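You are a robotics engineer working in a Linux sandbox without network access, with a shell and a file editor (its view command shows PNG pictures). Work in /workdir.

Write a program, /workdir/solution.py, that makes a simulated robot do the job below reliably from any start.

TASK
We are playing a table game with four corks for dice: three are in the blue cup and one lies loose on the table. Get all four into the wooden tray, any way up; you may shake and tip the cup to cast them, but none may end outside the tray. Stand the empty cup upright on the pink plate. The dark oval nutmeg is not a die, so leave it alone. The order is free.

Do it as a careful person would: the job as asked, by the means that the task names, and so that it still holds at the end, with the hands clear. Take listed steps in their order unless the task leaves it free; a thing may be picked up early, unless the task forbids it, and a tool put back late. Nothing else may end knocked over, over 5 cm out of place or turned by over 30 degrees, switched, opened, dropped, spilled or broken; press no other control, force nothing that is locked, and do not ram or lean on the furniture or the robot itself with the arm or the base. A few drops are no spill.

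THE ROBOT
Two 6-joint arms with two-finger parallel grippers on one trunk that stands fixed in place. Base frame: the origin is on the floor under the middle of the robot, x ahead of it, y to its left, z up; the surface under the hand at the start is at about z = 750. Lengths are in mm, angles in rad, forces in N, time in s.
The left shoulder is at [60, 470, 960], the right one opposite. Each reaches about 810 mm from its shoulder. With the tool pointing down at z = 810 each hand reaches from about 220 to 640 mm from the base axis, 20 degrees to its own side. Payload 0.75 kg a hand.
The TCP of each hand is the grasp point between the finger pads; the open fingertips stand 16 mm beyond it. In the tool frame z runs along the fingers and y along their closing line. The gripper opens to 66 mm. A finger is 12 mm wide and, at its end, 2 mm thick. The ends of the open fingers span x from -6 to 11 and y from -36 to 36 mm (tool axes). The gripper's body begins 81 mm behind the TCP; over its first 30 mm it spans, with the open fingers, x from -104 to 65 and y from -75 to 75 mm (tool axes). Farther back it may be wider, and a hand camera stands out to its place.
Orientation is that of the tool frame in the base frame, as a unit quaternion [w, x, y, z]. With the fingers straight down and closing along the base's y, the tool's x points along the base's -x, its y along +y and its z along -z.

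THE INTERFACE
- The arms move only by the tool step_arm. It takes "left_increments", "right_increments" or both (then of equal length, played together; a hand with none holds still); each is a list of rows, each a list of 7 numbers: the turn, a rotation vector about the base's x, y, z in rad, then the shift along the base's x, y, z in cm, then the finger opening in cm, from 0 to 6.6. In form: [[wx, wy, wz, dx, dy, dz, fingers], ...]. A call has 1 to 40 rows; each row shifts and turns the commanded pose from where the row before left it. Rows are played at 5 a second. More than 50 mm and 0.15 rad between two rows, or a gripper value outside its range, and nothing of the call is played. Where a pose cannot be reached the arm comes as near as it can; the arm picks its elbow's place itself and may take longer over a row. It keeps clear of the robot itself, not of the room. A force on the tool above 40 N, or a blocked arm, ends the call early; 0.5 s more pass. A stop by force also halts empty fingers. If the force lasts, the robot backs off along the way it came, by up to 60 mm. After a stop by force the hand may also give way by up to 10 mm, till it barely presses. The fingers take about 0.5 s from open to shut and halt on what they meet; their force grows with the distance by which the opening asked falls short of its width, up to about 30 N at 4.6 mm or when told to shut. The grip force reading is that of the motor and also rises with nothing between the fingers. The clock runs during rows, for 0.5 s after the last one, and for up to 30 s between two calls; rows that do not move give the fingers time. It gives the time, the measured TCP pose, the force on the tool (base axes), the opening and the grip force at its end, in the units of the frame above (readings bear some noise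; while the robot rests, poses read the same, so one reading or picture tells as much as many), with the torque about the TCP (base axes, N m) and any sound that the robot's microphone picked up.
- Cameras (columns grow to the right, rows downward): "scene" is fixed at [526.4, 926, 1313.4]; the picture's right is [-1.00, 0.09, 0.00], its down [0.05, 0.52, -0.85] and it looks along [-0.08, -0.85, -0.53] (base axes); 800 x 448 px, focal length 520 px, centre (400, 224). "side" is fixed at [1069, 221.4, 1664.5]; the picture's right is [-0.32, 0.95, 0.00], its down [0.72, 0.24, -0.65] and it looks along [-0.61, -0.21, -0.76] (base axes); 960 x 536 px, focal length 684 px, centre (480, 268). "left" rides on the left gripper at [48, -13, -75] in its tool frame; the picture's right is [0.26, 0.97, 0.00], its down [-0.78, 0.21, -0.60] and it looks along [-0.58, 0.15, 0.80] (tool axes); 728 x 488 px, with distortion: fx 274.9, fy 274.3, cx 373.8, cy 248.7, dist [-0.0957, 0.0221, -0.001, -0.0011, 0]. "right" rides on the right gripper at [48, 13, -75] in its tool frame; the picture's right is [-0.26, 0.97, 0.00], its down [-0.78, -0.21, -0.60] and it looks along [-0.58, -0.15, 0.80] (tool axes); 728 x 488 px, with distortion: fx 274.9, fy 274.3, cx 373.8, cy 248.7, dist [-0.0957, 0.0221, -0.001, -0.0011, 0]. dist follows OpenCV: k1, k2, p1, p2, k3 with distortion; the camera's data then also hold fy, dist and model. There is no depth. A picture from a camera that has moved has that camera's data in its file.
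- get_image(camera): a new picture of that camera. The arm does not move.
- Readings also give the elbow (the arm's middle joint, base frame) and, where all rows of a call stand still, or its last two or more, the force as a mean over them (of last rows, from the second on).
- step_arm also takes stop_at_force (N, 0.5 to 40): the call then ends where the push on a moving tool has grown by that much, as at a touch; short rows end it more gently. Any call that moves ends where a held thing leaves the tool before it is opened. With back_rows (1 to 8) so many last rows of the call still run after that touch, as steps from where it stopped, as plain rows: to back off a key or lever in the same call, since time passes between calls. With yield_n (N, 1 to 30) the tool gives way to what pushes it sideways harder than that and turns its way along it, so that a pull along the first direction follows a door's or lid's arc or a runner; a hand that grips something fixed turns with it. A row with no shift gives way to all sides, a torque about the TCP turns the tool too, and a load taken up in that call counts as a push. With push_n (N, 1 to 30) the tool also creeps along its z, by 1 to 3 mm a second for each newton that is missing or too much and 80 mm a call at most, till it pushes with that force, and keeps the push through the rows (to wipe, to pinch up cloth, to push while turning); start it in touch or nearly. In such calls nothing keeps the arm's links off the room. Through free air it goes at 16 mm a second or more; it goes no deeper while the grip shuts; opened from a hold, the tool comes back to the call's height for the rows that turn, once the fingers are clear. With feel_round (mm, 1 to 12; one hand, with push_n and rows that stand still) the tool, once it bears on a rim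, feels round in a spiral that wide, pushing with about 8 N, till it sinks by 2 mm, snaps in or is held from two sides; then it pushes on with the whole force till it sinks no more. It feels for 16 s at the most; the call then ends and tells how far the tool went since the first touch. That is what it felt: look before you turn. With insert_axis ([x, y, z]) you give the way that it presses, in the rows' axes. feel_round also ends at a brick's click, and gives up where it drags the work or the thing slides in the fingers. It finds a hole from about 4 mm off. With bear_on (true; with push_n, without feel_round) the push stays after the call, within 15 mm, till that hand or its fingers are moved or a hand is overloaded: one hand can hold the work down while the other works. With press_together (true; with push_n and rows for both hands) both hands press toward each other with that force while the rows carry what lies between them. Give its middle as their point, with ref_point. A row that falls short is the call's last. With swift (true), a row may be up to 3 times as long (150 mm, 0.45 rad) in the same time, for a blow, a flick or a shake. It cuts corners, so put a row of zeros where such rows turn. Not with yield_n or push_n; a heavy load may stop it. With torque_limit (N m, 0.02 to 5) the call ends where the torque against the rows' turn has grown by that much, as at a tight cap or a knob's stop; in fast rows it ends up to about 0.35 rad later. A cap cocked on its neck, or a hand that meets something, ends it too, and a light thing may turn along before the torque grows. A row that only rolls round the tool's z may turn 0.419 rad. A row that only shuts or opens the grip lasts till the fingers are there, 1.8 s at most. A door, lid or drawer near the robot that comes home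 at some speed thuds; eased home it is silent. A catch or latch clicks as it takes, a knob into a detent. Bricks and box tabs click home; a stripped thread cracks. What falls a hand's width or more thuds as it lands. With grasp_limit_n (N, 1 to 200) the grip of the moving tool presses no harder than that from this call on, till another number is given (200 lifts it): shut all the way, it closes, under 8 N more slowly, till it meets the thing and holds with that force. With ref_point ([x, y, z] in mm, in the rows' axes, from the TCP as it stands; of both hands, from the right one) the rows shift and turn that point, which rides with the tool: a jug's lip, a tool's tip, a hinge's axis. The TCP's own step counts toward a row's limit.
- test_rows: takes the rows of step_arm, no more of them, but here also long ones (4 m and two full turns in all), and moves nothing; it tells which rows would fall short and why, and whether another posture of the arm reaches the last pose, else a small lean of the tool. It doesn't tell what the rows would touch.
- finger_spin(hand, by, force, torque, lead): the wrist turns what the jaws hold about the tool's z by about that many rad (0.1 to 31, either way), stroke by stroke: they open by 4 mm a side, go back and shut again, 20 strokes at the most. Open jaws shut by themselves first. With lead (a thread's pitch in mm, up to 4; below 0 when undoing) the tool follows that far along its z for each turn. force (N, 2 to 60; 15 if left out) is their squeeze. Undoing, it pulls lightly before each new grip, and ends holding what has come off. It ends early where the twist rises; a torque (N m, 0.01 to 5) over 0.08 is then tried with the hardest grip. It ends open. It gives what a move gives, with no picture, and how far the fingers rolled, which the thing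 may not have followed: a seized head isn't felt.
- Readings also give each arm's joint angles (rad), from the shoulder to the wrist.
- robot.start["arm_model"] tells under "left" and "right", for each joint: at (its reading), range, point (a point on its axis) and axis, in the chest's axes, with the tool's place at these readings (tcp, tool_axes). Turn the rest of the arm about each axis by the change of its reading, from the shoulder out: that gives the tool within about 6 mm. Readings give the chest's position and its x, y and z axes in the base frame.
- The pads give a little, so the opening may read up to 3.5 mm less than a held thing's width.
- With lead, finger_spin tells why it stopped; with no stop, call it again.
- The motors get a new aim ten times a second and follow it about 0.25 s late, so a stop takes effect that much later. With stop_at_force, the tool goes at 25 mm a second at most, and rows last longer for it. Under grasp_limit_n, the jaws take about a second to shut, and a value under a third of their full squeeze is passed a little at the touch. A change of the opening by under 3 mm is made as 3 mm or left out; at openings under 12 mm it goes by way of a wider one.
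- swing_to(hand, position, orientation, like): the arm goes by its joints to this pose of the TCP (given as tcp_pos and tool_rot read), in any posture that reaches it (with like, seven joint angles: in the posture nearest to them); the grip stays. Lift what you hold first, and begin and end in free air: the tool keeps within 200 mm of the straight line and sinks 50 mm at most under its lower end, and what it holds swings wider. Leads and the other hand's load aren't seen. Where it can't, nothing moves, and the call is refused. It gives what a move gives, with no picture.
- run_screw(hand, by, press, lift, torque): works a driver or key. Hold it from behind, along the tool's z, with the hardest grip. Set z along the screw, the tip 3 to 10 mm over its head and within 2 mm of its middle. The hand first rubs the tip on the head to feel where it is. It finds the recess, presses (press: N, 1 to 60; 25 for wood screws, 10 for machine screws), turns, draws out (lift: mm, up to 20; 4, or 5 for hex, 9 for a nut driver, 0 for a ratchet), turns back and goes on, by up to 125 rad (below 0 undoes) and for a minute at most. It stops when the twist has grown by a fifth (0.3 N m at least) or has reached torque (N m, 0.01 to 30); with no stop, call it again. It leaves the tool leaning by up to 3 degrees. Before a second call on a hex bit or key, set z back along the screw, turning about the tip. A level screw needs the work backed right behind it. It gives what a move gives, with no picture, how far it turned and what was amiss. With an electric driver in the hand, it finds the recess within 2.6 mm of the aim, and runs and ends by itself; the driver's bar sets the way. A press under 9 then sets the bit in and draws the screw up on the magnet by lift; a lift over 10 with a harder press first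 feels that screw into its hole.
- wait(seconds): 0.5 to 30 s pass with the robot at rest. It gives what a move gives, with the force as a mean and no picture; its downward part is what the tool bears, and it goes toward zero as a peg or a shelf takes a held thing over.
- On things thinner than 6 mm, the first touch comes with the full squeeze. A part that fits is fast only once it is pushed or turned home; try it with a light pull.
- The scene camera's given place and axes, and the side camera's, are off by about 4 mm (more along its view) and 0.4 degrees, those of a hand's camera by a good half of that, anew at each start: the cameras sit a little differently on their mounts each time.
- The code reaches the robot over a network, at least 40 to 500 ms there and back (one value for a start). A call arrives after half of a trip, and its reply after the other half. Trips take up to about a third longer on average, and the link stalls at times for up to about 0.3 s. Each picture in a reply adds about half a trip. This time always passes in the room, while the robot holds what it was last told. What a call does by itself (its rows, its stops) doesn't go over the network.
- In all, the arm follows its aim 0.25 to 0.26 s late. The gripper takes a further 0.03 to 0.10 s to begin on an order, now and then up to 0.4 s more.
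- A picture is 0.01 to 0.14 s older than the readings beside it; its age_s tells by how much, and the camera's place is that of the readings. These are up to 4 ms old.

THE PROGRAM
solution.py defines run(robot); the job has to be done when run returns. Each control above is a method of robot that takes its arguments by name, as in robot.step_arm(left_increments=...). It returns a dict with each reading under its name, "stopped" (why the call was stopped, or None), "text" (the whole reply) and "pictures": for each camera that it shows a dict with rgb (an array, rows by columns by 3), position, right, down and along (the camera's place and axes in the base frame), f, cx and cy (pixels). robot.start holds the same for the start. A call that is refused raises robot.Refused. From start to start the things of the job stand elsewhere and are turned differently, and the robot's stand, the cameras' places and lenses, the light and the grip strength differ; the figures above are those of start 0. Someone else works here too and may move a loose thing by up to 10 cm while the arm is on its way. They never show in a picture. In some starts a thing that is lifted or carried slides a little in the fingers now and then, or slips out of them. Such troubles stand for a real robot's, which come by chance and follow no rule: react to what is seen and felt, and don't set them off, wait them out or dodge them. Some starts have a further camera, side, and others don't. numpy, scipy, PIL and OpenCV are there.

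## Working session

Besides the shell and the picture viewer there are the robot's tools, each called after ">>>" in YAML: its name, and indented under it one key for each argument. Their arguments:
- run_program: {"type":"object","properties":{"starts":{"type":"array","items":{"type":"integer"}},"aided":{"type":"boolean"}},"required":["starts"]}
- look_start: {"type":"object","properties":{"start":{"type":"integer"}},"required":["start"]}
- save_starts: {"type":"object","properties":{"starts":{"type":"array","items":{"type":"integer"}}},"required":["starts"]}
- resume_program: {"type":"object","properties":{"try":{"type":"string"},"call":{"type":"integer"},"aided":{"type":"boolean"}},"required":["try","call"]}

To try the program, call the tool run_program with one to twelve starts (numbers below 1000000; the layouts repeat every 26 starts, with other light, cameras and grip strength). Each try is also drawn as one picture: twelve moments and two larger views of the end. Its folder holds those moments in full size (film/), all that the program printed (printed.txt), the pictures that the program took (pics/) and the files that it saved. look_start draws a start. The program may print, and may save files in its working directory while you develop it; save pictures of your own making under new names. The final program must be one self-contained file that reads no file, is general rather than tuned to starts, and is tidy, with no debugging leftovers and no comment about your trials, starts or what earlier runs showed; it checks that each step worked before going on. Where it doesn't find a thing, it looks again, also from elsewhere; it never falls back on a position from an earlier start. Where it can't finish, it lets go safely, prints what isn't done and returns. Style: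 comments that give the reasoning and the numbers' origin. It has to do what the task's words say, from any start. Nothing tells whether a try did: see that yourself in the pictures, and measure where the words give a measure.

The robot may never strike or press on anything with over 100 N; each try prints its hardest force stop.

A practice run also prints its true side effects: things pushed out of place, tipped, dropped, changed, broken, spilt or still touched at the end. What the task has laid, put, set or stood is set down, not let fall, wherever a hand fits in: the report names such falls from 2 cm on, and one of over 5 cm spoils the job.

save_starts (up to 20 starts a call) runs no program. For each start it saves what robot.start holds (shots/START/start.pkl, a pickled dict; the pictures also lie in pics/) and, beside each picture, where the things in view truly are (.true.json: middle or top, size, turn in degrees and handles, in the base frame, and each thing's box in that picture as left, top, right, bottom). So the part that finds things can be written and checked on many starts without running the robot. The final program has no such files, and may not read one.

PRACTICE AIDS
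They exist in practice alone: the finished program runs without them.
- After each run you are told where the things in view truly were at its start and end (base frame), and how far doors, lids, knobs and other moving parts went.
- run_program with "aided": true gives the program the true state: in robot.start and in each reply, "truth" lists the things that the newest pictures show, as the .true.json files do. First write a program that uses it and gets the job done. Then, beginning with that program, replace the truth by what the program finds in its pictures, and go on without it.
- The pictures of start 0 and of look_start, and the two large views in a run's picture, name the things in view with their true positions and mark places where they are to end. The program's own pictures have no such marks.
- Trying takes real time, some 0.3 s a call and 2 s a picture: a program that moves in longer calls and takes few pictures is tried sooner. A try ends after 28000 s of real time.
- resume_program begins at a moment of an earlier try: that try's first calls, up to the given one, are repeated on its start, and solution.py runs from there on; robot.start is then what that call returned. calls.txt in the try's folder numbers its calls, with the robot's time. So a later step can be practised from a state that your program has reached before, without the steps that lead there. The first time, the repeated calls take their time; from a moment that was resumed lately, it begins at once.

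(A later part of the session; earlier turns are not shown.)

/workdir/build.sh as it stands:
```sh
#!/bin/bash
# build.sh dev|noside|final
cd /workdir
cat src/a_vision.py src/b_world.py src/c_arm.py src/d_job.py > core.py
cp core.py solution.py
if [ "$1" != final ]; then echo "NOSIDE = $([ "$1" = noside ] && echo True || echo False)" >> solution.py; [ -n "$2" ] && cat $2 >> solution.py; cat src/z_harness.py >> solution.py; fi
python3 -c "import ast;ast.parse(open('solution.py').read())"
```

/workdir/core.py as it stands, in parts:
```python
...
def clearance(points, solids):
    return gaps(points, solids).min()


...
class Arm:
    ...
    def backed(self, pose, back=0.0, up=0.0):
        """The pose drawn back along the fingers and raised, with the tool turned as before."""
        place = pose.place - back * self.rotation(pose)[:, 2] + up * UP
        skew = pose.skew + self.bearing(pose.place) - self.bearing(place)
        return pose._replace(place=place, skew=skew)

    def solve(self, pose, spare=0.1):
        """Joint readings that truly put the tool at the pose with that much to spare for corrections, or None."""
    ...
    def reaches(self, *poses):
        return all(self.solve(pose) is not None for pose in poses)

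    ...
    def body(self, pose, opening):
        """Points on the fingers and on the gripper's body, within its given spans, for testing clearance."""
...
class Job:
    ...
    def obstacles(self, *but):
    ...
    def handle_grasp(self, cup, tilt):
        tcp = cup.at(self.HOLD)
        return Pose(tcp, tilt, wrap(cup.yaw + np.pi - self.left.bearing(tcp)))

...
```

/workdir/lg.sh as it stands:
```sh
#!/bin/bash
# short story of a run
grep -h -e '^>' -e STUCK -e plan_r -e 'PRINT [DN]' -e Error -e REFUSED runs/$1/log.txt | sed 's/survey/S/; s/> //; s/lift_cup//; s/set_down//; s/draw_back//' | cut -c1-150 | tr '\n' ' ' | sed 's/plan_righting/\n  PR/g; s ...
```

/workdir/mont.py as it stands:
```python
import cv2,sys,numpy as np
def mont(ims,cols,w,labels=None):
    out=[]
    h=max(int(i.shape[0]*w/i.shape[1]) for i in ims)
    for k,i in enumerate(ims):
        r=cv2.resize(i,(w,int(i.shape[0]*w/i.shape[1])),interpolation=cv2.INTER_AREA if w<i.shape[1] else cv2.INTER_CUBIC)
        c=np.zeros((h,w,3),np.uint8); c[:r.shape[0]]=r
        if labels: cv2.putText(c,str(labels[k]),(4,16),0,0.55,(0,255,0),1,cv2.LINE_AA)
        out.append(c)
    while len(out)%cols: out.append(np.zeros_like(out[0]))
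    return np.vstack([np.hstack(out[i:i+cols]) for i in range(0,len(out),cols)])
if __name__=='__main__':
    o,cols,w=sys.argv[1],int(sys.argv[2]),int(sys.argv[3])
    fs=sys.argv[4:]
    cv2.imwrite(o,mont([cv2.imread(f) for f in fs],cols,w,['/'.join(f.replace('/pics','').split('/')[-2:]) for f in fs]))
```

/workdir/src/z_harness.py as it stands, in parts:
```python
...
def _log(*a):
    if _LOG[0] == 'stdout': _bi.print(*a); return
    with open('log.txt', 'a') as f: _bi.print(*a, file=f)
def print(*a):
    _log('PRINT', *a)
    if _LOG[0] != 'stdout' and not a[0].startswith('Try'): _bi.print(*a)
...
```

>>> run_program:
  starts: [64,65,66,67,68,69,70,71,72,73,74,75]

```text
start 64: the program ran to its end; ended at 161 s after 86 calls; force stops 0; side effects: none; picture: runs/032_start64/film.png
truly, at the start (base frame, mm): cork middle [315.0, -115.0, 764.0], turned 12.0 degrees; serving tray top [658.0, 134.0, 759.0], turned 45.0 degrees; cork middle [403.0, -35.0, 824.0], turned 45.0 degrees; cork middle [403.0, -35.0, 796.0], turned 45.0 degrees; cork middle [403.0, -35.0, 768.0], turned 45.0 degrees; teacup middle [394.0, -26.0, 783.0], turned 135.0 degrees; side plate middle [467.0, -156.0, 758.0], turned 45.0 degrees; nutmeg middle [391.0, -388.0, 758.0], turned 45.0 degrees
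truly, at the end (base frame, mm): cork middle [507.0, 77.0, 773.0], turned 22.0 degrees; serving tray top [658.0, 134.0, 759.0], turned 45.0 degrees; cork middle [680.0, 158.0, 773.0], turned 75.0 degrees; cork middle [670.0, 129.0, 773.0], turned 125.0 degrees; cork middle [653.0, 114.0, 773.0], turned 162.0 degrees; teacup middle [461.0, -142.0, 790.0], turned 123.0 degrees; side plate middle [467.0, -156.0, 758.0], turned 45.0 degrees; nutmeg middle [391.0, -388.0, 758.0], turned 45.0 degrees
Done.

start 65: the program ran to its end; ended at 173 s after 118 calls; force stops 0; side effects: none; picture: runs/032_start65/film.png
truly, at the start (base frame, mm): cork middle [284.0, -19.0, 764.0], turned 152.0 degrees; serving tray top [674.0, 252.0, 759.0], turned 42.0 degrees; cork middle [403.0, 35.0, 824.0], turned 45.0 degrees; cork middle [403.0, 35.0, 796.0], turned 45.0 degrees; cork middle [403.0, 35.0, 768.0], turned 45.0 degrees; teacup middle [394.0, 45.0, 783.0], turned 135.0 degrees; side plate middle [488.0, -110.0, 758.0], turned -124.0 degrees; nutmeg middle [391.0, -317.0, 758.0], turned 45.0 degrees; wooden tray middle [674.0, 252.0, 781.0], turned 42.0 degrees
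truly, at the end (base frame, mm): cork middle [525.0, 222.0, 773.0], turned -170.0 degrees; serving tray top [674.0, 252.0, 759.0], turned 42.0 degrees; cork middle [683.0, 267.0, 769.0], turned 145.0 degrees; cork middle [657.0, 255.0, 773.0], turned 68.0 degrees; cork middle [682.0, 214.0, 769.0], turned -161.0 degrees; teacup middle [480.0, -98.0, 790.0], turned 127.0 degrees; side plate middle [488.0, -110.0, 758.0], turned -124.0 degrees; nutmeg middle [391.0, -317.0, 758.0], turned 45.0 degrees
Done.

start 66: the program ran to its end; ended at 138 s after 85 calls; force stops 0; side effects: none; picture: runs/032_start66/film.png
truly, at the start (base frame, mm): cork middle [316.0, -111.0, 764.0], turned 133.0 degrees; serving tray top [687.0, 178.0, 759.0], turned 55.0 degrees; cork middle [403.0, -35.0, 824.0], turned 45.0 degrees; cork middle [403.0, -35.0, 796.0], turned 45.0 degrees; cork middle [403.0, -35.0, 768.0], turned 45.0 degrees; teacup middle [394.0, -26.0, 783.0], turned 135.0 degrees; side plate middle [467.0, -156.0, 758.0], turned 45.0 degrees; nutmeg middle [391.0, -388.0, 758.0], turned 45.0 degrees
truly, at the end (base frame, mm): cork middle [538.0, 103.0, 773.0], turned 132.0 degrees; serving tray top [687.0, 178.0, 759.0], turned 55.0 degrees; cork middle [694.0, 195.0, 769.0], turned 2.0 degrees; cork middle [697.0, 169.0, 773.0], turned 77.0 degrees; cork middle [631.0, 153.0, 769.0], turned -25.0 degrees; teacup middle [461.0, -144.0, 790.0], turned 124.0 degrees; side plate middle [467.0, -156.0, 758.0], turned 45.0 degrees; nutmeg middle [391.0, -388.0, 758.0], turned 45.0 degrees
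Done.

start 67: the program ran to its end; ended at 135 s after 84 calls; force stops 0; side effects: none; picture: runs/032_start67/film.png
truly, at the start (base frame, mm): cork middle [312.0, 20.0, 764.0], turned -143.0 degrees; serving tray top [658.0, 205.0, 759.0], turned 45.0 degrees; cork middle [403.0, 35.0, 824.0], turned 45.0 degrees; cork middle [403.0, 35.0, 796.0], turned 45.0 degrees; cork middle [403.0, 35.0, 768.0], turned 45.0 degrees; teacup middle [394.0, 45.0, 783.0], turned 135.0 degrees; side plate middle [426.0, -168.0, 758.0], turned 65.0 degrees; nutmeg middle [391.0, -317.0, 758.0], turned 45.0 degrees; wooden tray middle [658.0, 205.0, 781.0], turned 45.0 degrees
truly, at the end (base frame, mm): cork middle [507.0, 162.0, 773.0], turned -147.0 degrees; serving tray top [658.0, 205.0, 759.0], turned 45.0 degrees; cork middle [663.0, 210.0, 769.0], turned 9.0 degrees; cork middle [657.0, 185.0, 773.0], turned 131.0 degrees; cork middle [617.0, 185.0, 769.0], turned -35.0 degrees; teacup middle [419.0, -156.0, 790.0], turned 120.0 degrees; side plate middle [426.0, -168.0, 758.0], turned 65.0 degrees; nutmeg middle [391.0, -317.0, 758.0], turned 45.0 degrees
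Done.

start 68: the program ran to its end; ended at 128 s after 87 calls; force stops 0; side effects: none; picture: runs/032_start68/film.png
truly, at the start (base frame, mm): cork middle [291.0, -63.0, 764.0], turned 109.0 degrees; serving tray top [658.0, 205.0, 759.0], turned 45.0 degrees; cork middle [403.0, 35.0, 824.0], turned 45.0 degrees; cork middle [403.0, 35.0, 796.0], turned 45.0 degrees; cork middle [403.0, 35.0, 768.0], turned 45.0 degrees; teacup middle [394.0, 45.0, 783.0], turned 135.0 degrees; side plate middle [490.0, -93.0, 758.0], turned -46.0 degrees; nutmeg middle [391.0, -317.0, 758.0], turned 45.0 degrees
truly, at the end (base frame, mm): 
Done.

start 69: the program ran to its end; ended at 184 s after 127 calls; force stops 0; side effects: none; picture: runs/032_start69/film.png
truly, at the start (base frame, mm): cork middle [368.0, -58.0, 764.0], turned 67.0 degrees; serving tray top [693.0, 170.0, 759.0], turned 45.0 degrees; cork middle [438.0, 0.0, 824.0], turned 45.0 degrees; cork middle [438.0, 0.0, 796.0], turned 45.0 degrees; cork middle [438.0, 0.0, 768.0], turned 45.0 degrees; teacup middle [429.0, 9.0, 783.0], turned 135.0 degrees; side plate middle [482.0, -178.0, 758.0], turned -51.0 degrees; nutmeg middle [427.0, -352.0, 758.0], turned 45.0 degrees; wooden tray middle [693.0, 170.0, 781.0], turned 45.0 degrees
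truly, at the end (base frame, mm): cork middle [542.0, 126.0, 773.0], turned 11.0 degrees; serving tray top [693.0, 170.0, 759.0], turned 45.0 degrees; cork middle [706.0, 188.0, 769.0], turned 52.0 degrees; cork middle [692.0, 161.0, 773.0], turned 107.0 degrees; cork middle [690.0, 135.0, 769.0], turned 169.0 degrees; teacup middle [477.0, -167.0, 790.0], turned 123.0 degrees; side plate middle [482.0, -178.0, 758.0], turned -51.0 degrees; nutmeg middle [427.0, -352.0, 758.0], turned 45.0 degrees
Trying again: the cork is not where it was seen
Done.

start 70: the program ran to its end; ended at 192 s after 128 calls; force stops 0; side effects: none; picture: runs/032_start70/film.png
truly, at the start (base frame, mm): cork middle [381.0, -128.0, 764.0], turned 107.0 degrees; serving tray top [663.0, 168.0, 759.0], turned 37.0 degrees; cork middle [403.0, -35.0, 824.0], turned 45.0 degrees; cork middle [403.0, -35.0, 796.0], turned 45.0 degrees; cork middle [403.0, -35.0, 768.0], turned 45.0 degrees; teacup middle [394.0, -26.0, 783.0], turned 135.0 degrees; side plate middle [454.0, -226.0, 758.0], turned 144.0 degrees; nutmeg middle [391.0, -388.0, 758.0], turned 45.0 degrees; wooden tray middle [663.0, 168.0, 781.0], turned 37.0 degrees
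truly, at the end (base frame, mm): cork middle [516.0, 137.0, 773.0], turned 79.0 degrees; serving tray top [663.0, 168.0, 759.0], turned 37.0 degrees; cork middle [709.0, 178.0, 773.0], turned 89.0 degrees; cork middle [659.0, 184.0, 773.0], turned -56.0 degrees; cork middle [682.0, 136.0, 769.0], turned -173.0 degrees; teacup middle [452.0, -199.0, 790.0], turned 127.0 degrees; side plate middle [454.0, -226.0, 758.0], turned 144.0 degrees; nutmeg middle [391.0, -388.0, 758.0], turned 45.0 degrees
Trying again: the cork is not where it was seen
Done.

start 71: the program ran to its end; ended at 129 s after 88 calls; force stops 0; side effects: none; picture: runs/032_start71/film.png
truly, at the start (base frame, mm): cork middle [339.0, -16.0, 764.0], turned -21.0 degrees; serving tray top [658.0, 205.0, 759.0], turned 45.0 degrees; cork middle [403.0, 35.0, 824.0], turned 45.0 degrees; cork middle [403.0, 35.0, 796.0], turned 45.0 degrees; cork middle [403.0, 35.0, 768.0], turned 45.0 degrees; teacup middle [394.0, 45.0, 783.0], turned 135.0 degrees; side plate middle [442.0, -166.0, 758.0], turned 37.0 degrees; nutmeg middle [391.0, -317.0, 758.0], turned 45.0 degrees; wooden tray middle [658.0, 205.0, 781.0], turned 45.0 degrees
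truly, at the end (base frame, mm): 
Done.

start 72: the program ran to its end; ended at 162 s after 91 calls; force stops 0; side effects: none; picture: runs/032_start72/film.png
truly, at the start (base frame, mm): cork middle [284.0, -20.0, 764.0], turned -26.0 degrees; serving tray top [692.0, 231.0, 759.0], turned -134.0 degrees; cork middle [474.0, 35.0, 824.0], turned 45.0 degrees; cork middle [474.0, 35.0, 796.0], turned 45.0 degrees; cork middle [474.0, 35.0, 768.0], turned 45.0 degrees; teacup middle [464.0, 45.0, 783.0], turned 135.0 degrees; side plate middle [490.0, -161.0, 758.0], turned -142.0 degrees; nutmeg middle [462.0, -317.0, 758.0], turned 45.0 degrees; wooden tray middle [692.0, 231.0, 781.0], turned -134.0 degrees
truly, at the end (base frame, mm): cork middle [545.0, 183.0, 773.0], turned 9.0 degrees; serving tray top [692.0, 231.0, 759.0], turned -134.0 degrees; cork middle [727.0, 233.0, 773.0], turned 92.0 degrees; cork middle [694.0, 224.0, 773.0], turned 173.0 degrees; cork middle [689.0, 181.0, 769.0], turned 159.0 degrees; teacup middle [486.0, -148.0, 790.0], turned 127.0 degrees; side plate middle [490.0, -161.0, 758.0], turned -142.0 degrees; nutmeg middle [462.0, -317.0, 758.0], turned 45.0 degrees
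Done.

start 73: the program ran to its end; ended at 301 s after 214 calls; force stops 0; side effects: none; picture: runs/032_start73/film.png
truly, at the start (base frame, mm): cork middle [416.0, 117.0, 764.0], turned 146.0 degrees; serving tray top [728.0, 205.0, 759.0], turned 45.0 degrees; cork middle [474.0, 35.0, 824.0], turned 45.0 degrees; cork middle [474.0, 35.0, 796.0], turned 45.0 degrees; teacup middle [464.0, 45.0, 783.0], turned 135.0 degrees; side plate middle [525.0, -135.0, 758.0], turned 136.0 degrees; nutmeg middle [462.0, -317.0, 758.0], turned 45.0 degrees
truly, at the end (base frame, mm): cork middle [577.0, 159.0, 773.0], turned 113.0 degrees; serving tray top [728.0, 205.0, 759.0], turned 45.0 degrees; cork middle [610.0, 129.0, 773.0], turned -2.0 degrees; cork middle [742.0, 196.0, 769.0], turned -70.0 degrees; cork middle [673.0, 191.0, 769.0], turned 51.0 degrees; teacup middle [517.0, -124.0, 790.0], turned 128.0 degrees; side plate middle [525.0, -135.0, 758.0], turned 136.0 degrees; nutmeg middle [462.0, -317.0, 758.0], turned 45.0 degrees
Trying again: the cork is not where it was seen
Trying again: stopped in row 5 (left hand): the held thing left the tool; the commanded pose is now the measured one
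Done.

start 74: the program ran to its end; ended at 122 s after 85 calls; force stops 0; side effects: none; picture: runs/032_start74/film.png
truly, at the start (base frame, mm): cork middle [317.0, -35.0, 764.0], turned -171.0 degrees; serving tray top [699.0, 302.0, 759.0], turned 51.0 degrees; cork middle [403.0, 35.0, 824.0], turned 45.0 degrees; cork middle [403.0, 35.0, 796.0], turned 45.0 degrees; cork middle [403.0, 35.0, 768.0], turned 45.0 degrees; teacup middle [394.0, 45.0, 783.0], turned 135.0 degrees; side plate middle [444.0, -144.0, 758.0], turned -56.0 degrees; nutmeg middle [391.0, -317.0, 758.0], turned 45.0 degrees
truly, at the end (base frame, mm): cork middle [548.0, 244.0, 773.0], turned -177.0 degrees; serving tray top [699.0, 302.0, 759.0], turned 51.0 degrees; cork middle [710.0, 310.0, 769.0], turned 10.0 degrees; cork middle [709.0, 283.0, 773.0], turned 139.0 degrees; cork middle [644.0, 270.0, 769.0], turned -177.0 degrees; teacup middle [442.0, -133.0, 790.0], turned 123.0 degrees; side plate middle [444.0, -144.0, 758.0], turned -56.0 degrees; nutmeg middle [391.0, -317.0, 758.0], turned 45.0 degrees
Done.

start 75: the program ran to its end; ended at 159 s after 88 calls; force stops 0; side effects: none; picture: runs/032_start75/film.png
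truly, at the start (base frame, mm): cork middle [301.0, -83.0, 764.0], turned -14.0 degrees; serving tray top [728.0, 205.0, 759.0], turned 45.0 degrees; cork middle [474.0, 35.0, 824.0], turned 45.0 degrees; cork middle [474.0, 35.0, 796.0], turned 45.0 degrees; cork middle [474.0, 35.0, 768.0], turned 45.0 degrees; teacup middle [464.0, 45.0, 783.0], turned 135.0 degrees; side plate middle [572.0, -117.0, 758.0], turned -46.0 degrees; nutmeg middle [462.0, -317.0, 758.0], turned 45.0 degrees
truly, at the end (base frame, mm): 
Done.
```

```bash
cd /workdir && cp solution.py solution_032.py && python3 - <<'EOF'
import cv2,numpy as np
ims=[cv2.imread(f'runs/032_start{r}/film.png')[620:980,:640] for r in (68,71,75,73)]
cv2.imwrite('v/m.jpg',np.vstack([np.hstack(ims[:2]),np.hstack(ims[2:])]))
import glob
from mont import mont
ims=[];lab=[]
for r in (65,69,70,73):
    P=[p for p in sorted(glob.glob(f'runs/032_start{r}/pics/*')) if ('left' in p or 'right' in p) and not p.endswith('json')]
    print(r,[p.split('/')[-1] for p in P[:12]])
    for p in [p for p in P if '/000_' not in p][1:7]: ims.append(cv2.imread(p)); lab.append(f'{r} '+p.split('/')[-1])
cv2.imwrite('v/n.jpg',mont(ims,6,300,lab))
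EOF
```

```text
65 ['000_left.png', '000_right.png', '007_left.png', '010_left.png', '015_right.png', '020_left.png', '023_left.png', '025_left.png', '031_left.png', '036_left.png', '045_left.png', '048_left.png']
69 ['000_left.png', '000_right.png', '006_left.png', '009_left.png', '013_left.png', '015_left.png', '022_left.png', '025_left.png', '029_right.png', '033_right.png', '035_right.png', '038_right.png']
70 ['000_left.png', '000_right.png', '006_left.png', '009_left.png', '014_right.png', '017_right.png', '020_right.png', '026_right.png', '030_right.png', '039_left.png', '042_left.png', '046_left.png']
73 ['000_left.png', '000_right.png', '007_left.png', '010_left.png', '013_left.png', '016_left.png', '023_left.png', '026_left.png', '030_left.png', '032_left.png', '035_left.png', '039_left.png']
```

View /workdir/v/m.jpg

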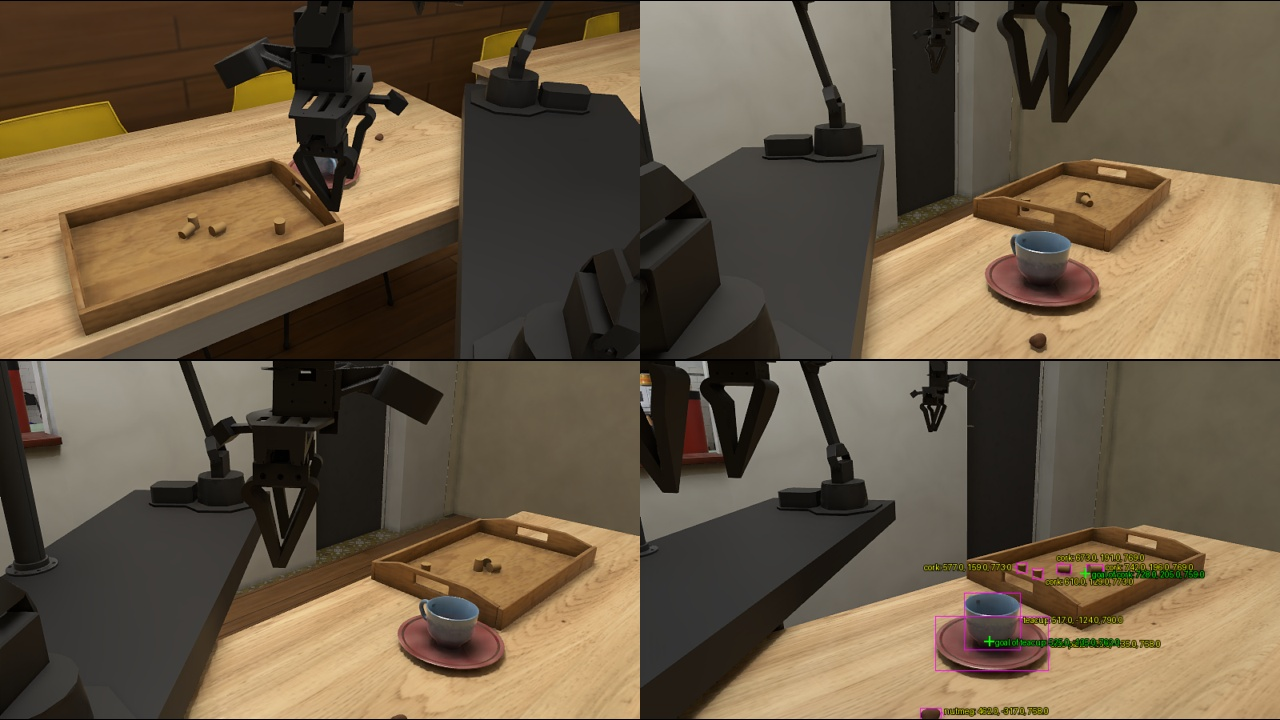

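View /workdir/v/n.jpg

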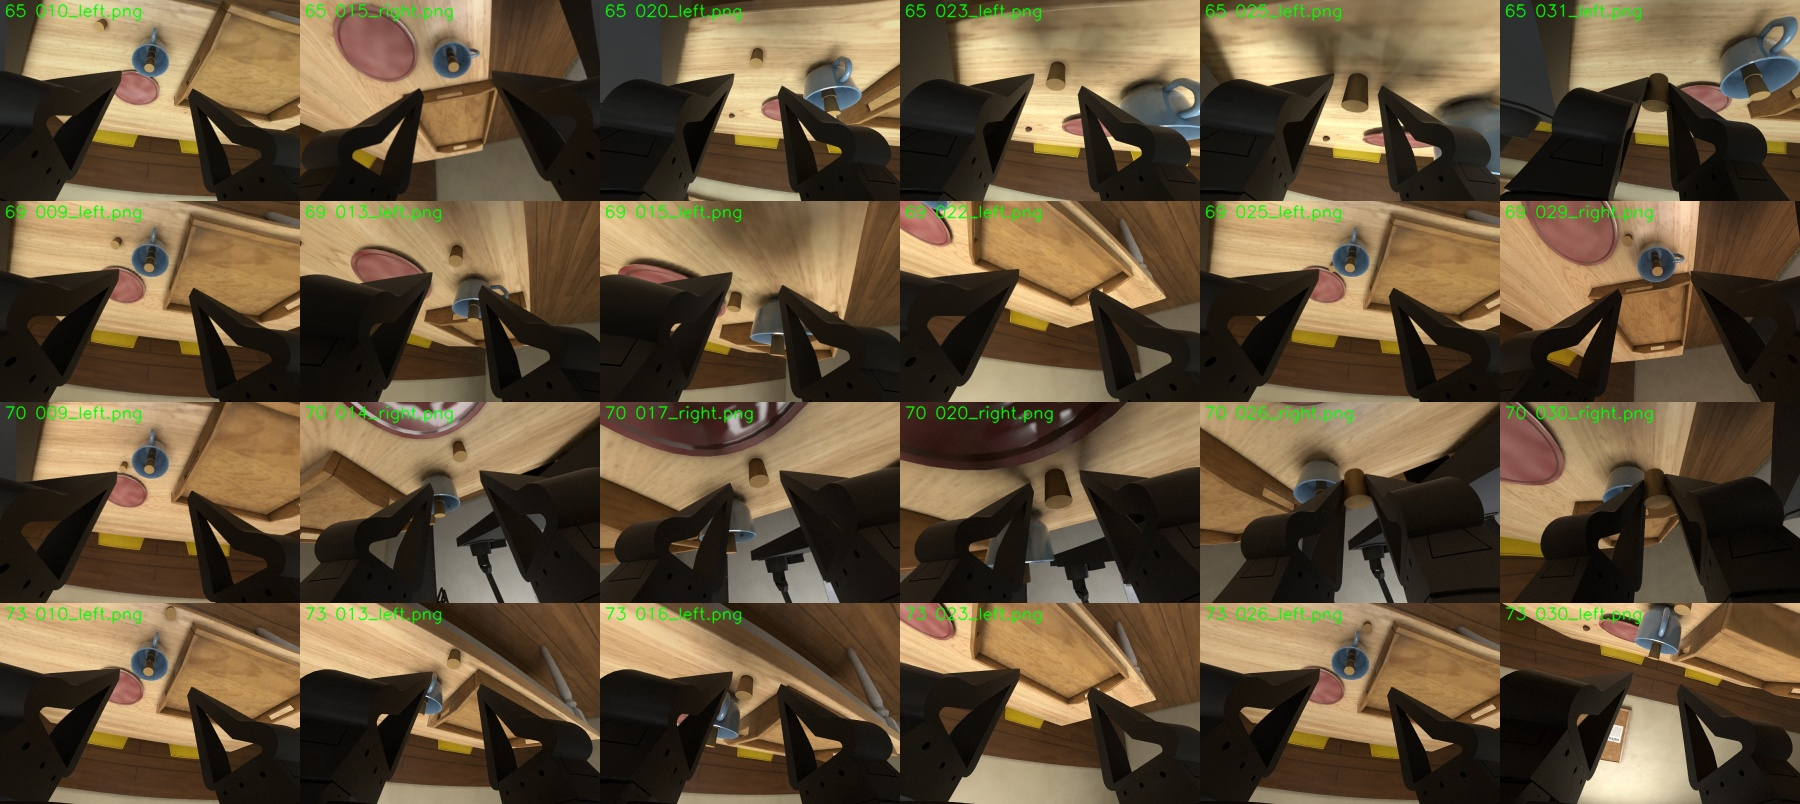

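```bash
cd /workdir && python3 - <<'EOF'
import cv2,numpy as np,glob
from mont import mont
ims=[];lab=[]
def P(r): return [p for p in sorted(glob.glob(f'runs/032_start{r}/pics/*')) if ('left' in p or 'right' in p) and not p.endswith('json') and '/000_' not in p]
for r in (68,71,75):
    for p in (P(r)[-3],P(r)[-1]): ims.append(cv2.imread(p)[:300,100:640]); lab.append(f'{r} '+p.split('/')[-1])
cv2.imwrite('v/m.jpg',mont(ims,2,540,lab))
ims=[];lab=[]
for r,a,b in ((65,7,19),(70,7,13)):
    for p in P(r)[a:b]: ims.append(cv2.imread(p)); lab.append(f'{r} '+p.split('/')[-1])
print(len(P(65)),[p.split('/')[-1] for p in P(65)[19:]])
cv2.imwrite('v/n.jpg',mont(ims,6,270,lab))
cv2.imwrite('v/o.jpg',np.vstack([cv2.imread(f'runs/032_start{r}/film.png')[:600] for r in (65,73)]))
EOF
```

```text
30 ['094_left.png', '097_left.png', '100_left.png', '104_left.png', '109_left.png', '112_left.png', '116_left.png', '120_left.png', '131_left.png', '134_left.png', '138_right.png']
```

View /workdir/v/m.jpg

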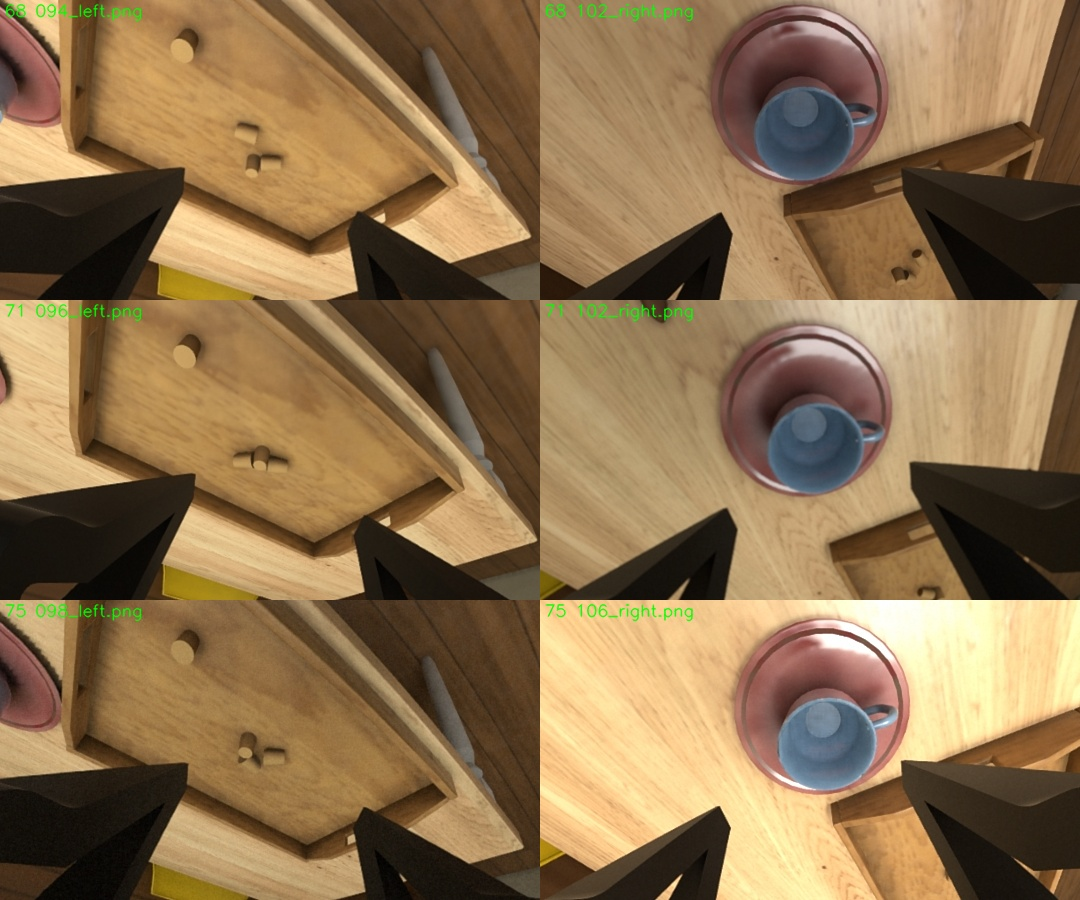

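View /workdir/v/n.jpg

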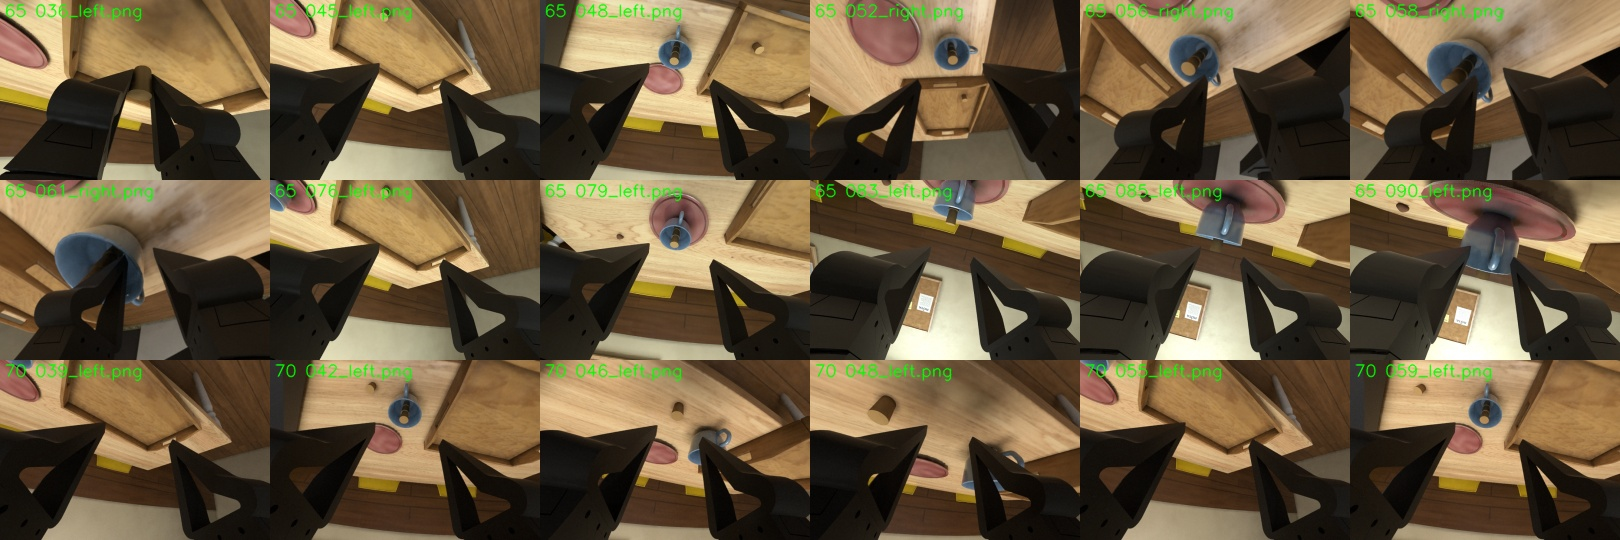

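View /workdir/v/o.jpg

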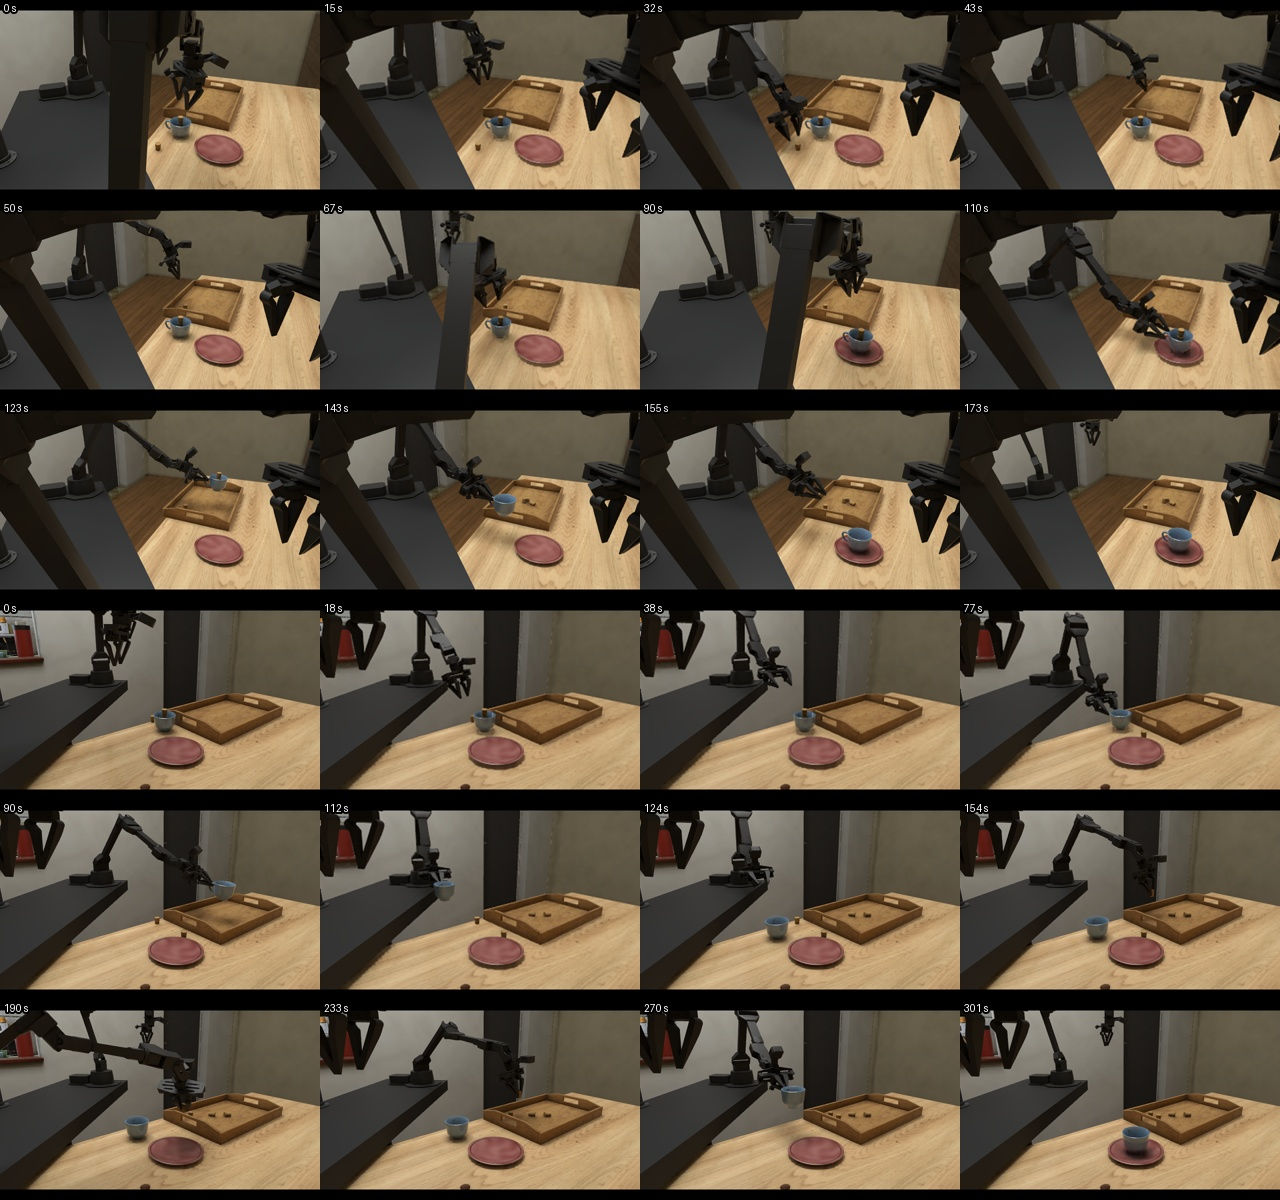

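```bash
cd /workdir && cat > ex/why.py <<'EOF'

_pc = Job.plan_cup
def plan_cup(j, cup, room):
    r = _pc(j, cup, room)
    if cup is j.world.cup:
        arm = j.left
        for tilt in 1.2, 1.05:
            poses = [arm.backed(j.handle_grasp(cup, tilt), *way) for way in ((90, 45), (45, 20), (0, 0), (0, 60))]
            _log('WHY', r, tilt, cup.place, np.degrees(cup.yaw), round(poses[2].skew, 2), [round(clearance(arm.body(p, 44), j.obstacles(cup))) for p in poses], [None if q is None else np.degrees(q).round().tolist() for q in (arm.solve(p, -0.2) for p in poses)], [arm.reaches(p) for p in poses], np.degrees(arm.state[:6]), arm.state[6:9], np.degrees(arm.limits).round().tolist())
    return r
Job.plan_cup = plan_cup
EOF
./build.sh dev ex/why.py
```

```text
(no output)
```

>>> run_program:
  starts: [65]
  aided: true

```text
start 65: the program ran to its end; ended at 230 s after 158 calls; force stops 0; side effects: none; picture: runs/033_start65/film.png
truly, at the start (base frame, mm): cork middle [284.0, -19.0, 764.0], turned 152.0 degrees; serving tray top [674.0, 252.0, 759.0], turned 42.0 degrees; cork middle [403.0, 35.0, 824.0], turned 45.0 degrees; cork middle [403.0, 35.0, 796.0], turned 45.0 degrees; cork middle [403.0, 35.0, 768.0], turned 45.0 degrees; teacup middle [394.0, 45.0, 783.0], turned 135.0 degrees; side plate middle [488.0, -110.0, 758.0], turned -124.0 degrees; nutmeg middle [391.0, -317.0, 758.0], turned 45.0 degrees; wooden tray middle [674.0, 252.0, 781.0], turned 42.0 degrees
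truly, at the end (base frame, mm): cork middle [527.0, 221.0, 773.0], turned -91.0 degrees; serving tray top [674.0, 252.0, 759.0], turned 42.0 degrees; cork middle [691.0, 264.0, 769.0], turned 35.0 degrees; cork middle [674.0, 240.0, 773.0], turned 145.0 degrees; cork middle [660.0, 217.0, 769.0], turned 159.0 degrees; teacup middle [484.0, -96.0, 790.0], turned 130.0 degrees; side plate middle [488.0, -110.0, 758.0], turned -124.0 degrees; nutmeg middle [391.0, -317.0, 758.0], turned 45.0 degrees
Done.
```

```bash
cd /workdir && ./build.sh final && ./lg.sh 033_start65; grep "WHY" runs/033_start65/log.txt; grep "look\|corks\|empty" runs/033_start65/log.txt | head -30 | cut -c1-200
```

```text
      1 S pick_cork < STUCK pick_cork the cork is not where it was seen S pick_cork lay_cork S 
      1  PR 1.4s right grip [15. 37. 59.] [-0.1 -0.2 -1. ] [ 0.2 -0.6 -1.6] shift_cup pick_cup S pick_cup cast stand_cup S PRINT Done. 

WHY 1.2 1.2 [ 484.9 -111.1  756.4] 126.32893436712531 0.0 [77, 58, 35, 66] [[54.0, 29.0, 111.0, 1.0, -30.0, -3.0], [54.0, 40.0, 100.0, 1.0, -30.0, -3.0], [54.0, 50.0, 86.0, 1.0, -27.0, -3.0], [54.0, 42.0, 88.0, 1.0, -21.0, -4.0]] [True, True, True, True] [-0.4  0.3 -0.4 -0.4  1.9  2.7] [-0.2 -1.3 -1.8] [[-175.0, 175.0], [-104.0, 70.0], [2.0, 178.0], [-175.0, 175.0], [-105.0, 126.0], [-175.0, 175.0]]
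WHY 1.2 1.05 [ 484.9 -111.1  756.4] 126.32893436712531 0.0 [91, 62, 34, 77] [[54.0, 26.0, 106.0, 2.0, -13.0, -4.0], [54.0, 37.0, 96.0, 2.0, -15.0, -4.0], [54.0, 49.0, 83.0, 2.0, -13.0, -4.0], [54.0, 41.0, 84.0, 2.0, -7.0, -4.0]] [True, True, True, True] [-0.4  0.3 -0.4 -0.4  1.9  2.7] [-0.2 -1.3 -1.8] [[-175.0, 175.0], [-104.0, 70.0], [2.0, 178.0], [-175.0, 175.0], [-105.0, 126.0], [-175.0, 175.0]]
    look0 scene 3.0s Plate[ 487.3 -112.7  750.2]360 s0.90/1.00 Cup[402.2  31.9 750.2]360 s0.74/1.00 
    look1 side 2.6s Plate[ 487.5 -109.9  750.2]360[0 0] s0.80/0.88 Cup[402.5  35.1 750.1]360[0 0] s0.81/1.00 Tray[672.7 252.2 750.8]42 s0.93/1.00 
    look2 left 0.3s Plate[ 485.9 -108.7  750.1]0[0 0] s0.93/0.42 Cup?[401.1  36.2 750.1]360[0 0] s0.00/0.00 Tray[671.5 252.9 750.8]42 s0.89/0.70 
    corks 1.7s
    look3 left 0.2s Plate[ 484.7 -109.9  750. ]0[0 0] s0.92/0.65 Cup[399.9  35.1 749.9]360[0 0] s0.82/1.00 Tray[669.9 252.9 751. ]42 s0.87/0.37 
    corks 1.6s [281. -19. 764.] 0 0 s0.93;
    look4 right 0.4s Plate[ 485.4 -108.6  750.1]0[0 0] s0.87/1.00 Cup[400.3  36.7 750. ]360[  0 134] s0.91/1.00 Tray[670.3 254.7 750.9]42 s0.82/0.78 H0.82
    corks 1.8s
    look5 left 0.1s Plate[ 485.4 -108.4  750.1]0[0 0] s0.97/0.33 Cup[400.4  36.8 750.2]360[  0 134] s0.79/0.58 Tray[670.2 254.8 750.7]42 s0.99/0.12 H0.82
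    corks 0.3s [281. -17. 764.] 0 0 s0.95;
    look6 left 0.1s Plate[ 485.4 -108.3  750.1]0[0 0] s0.97/0.29 Cup[400.4  36.9 750.2]360[  0 134] s0.61/0.15 Tray?[670.2 254.8 750.7]42 s0.00/0.00 H0.82
    corks 0.1s
    look7 scene 0.2s Plate[ 485.9 -107.6  750.1]0[0 0] s0.85/1.00 Cup[400.8  37.5 750.3]360[  0 134] s0.73/1.00 Tray[670.6 255.8 750.5]42 s0.76/0.97 
    look8 side 0.2s Plate[ 485.8 -107.6  750.1]0[0 0] s0.94/0.88 Cup[401.   37.7 750.3]360[  0 134] s0.82/1.00 Tray[670.6 255.4 750.6]42 s0.93/1.00 
    look9 left 0.1s Plate[ 485.7 -107.5  750.1]0[0 0] s0.92/0.44 Cup?[400.8  37.6 750.3]360[  0 134] s0.00/0.00 Tray[670.2 255.2 750.6]42 s0.91/0.70 
    corks 1.9s
    look10 left 0.2s Plate[ 485.6 -108.1  750.1]0[0 0] s0.93/0.65 Cup[400.5  37.1 750.2]360[  0 134] s0.85/1.00 Tray[670.1 255.2 750.6]42 s0.88/0.37 
    corks 1.7s [235.  -93.5 764. ] 0 0 s0.91;
    look11 right 0.2s Plate[ 485.8 -108.1  750.1]0[0 0] s0.85/0.79 Cup[400.7  37.  750.2]360[  0 134] s0.91/1.00 Tray[670.5 255.5 750.6]42 s0.79/0.71 H0.87
    corks 1.8s
    look12 left 0.1s Plate[ 485.8 -108.5  750.1]0[0 0] s0.99/0.21 Cup?[400.6  36.8 750.2]360[  0 134] s0.00/0.00 Tray?[670.4 255.3 750.6]42 s0.00/0.00 H0.87
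    corks 0.4s [235.  -93.5 764. ] 0 0 s0.93;
    look13 left 0.0s Plate?[ 485.8 -108.5  750.1]0[0 0] s0.00/0.00 Cup?[400.6  36.8 750.2]360[  0 134] s0.00/0.00 Tray?[670.4 255.3 750.6]42 s0.00/0.00 H0.87
    corks 0.1s [234.  -92.5 764. ] 0 0 s0.93;
    look14 left 0.0s Plate?[ 485.8 -108.5  750.1]0[0 0] s0.00/0.00 Cup?[400.6  36.8 750.2]360[  0 134] s0.00/0.00 Tray?[670.4 255.3 750.6]42 s0.00/0.00 H0.87
    corks 0.2s [236.  -91.5 764. ] 0 0 s0.87;
    look15 scene 0.2s Plate[ 485.8 -108.2  750.2]0[0 0] s0.83/1.00 Cup[400.6  37.1 750.2]360[  0 134] s0.73/1.00 Tray[670.4 255.4 750.5]42 s0.76/0.97 H0.87
    look16 side 0.2s Plate[ 485.6 -108.2  750.1]0[0 0] s0.93/0.88 Cup[400.7  37.2 750.2]360[  0 134] s0.83/1.00 Tray[670.2 255.  750.6]42 s0.93/1.00 H0.87
    look17 left 0.0s Plate?[ 485.6 -108.2  750.1]0[0 0] s0.00/0.00 Cup?[400.7  37.2 750.2]360[  0 134] s0.00/0.00 Tray?[670.2 255.  750.6]42 s0.00/0.00 H0.87
    look18 scene 0.2s Plate[ 485.7 -108.2  750.1]0[0 0] s0.84/1.00 Cup[400.6  37.4 750.2]360[  0 134] s0.73/1.00 Tray[670.3 255.2 750.5]42 s0.75/0.97 H0.87
```

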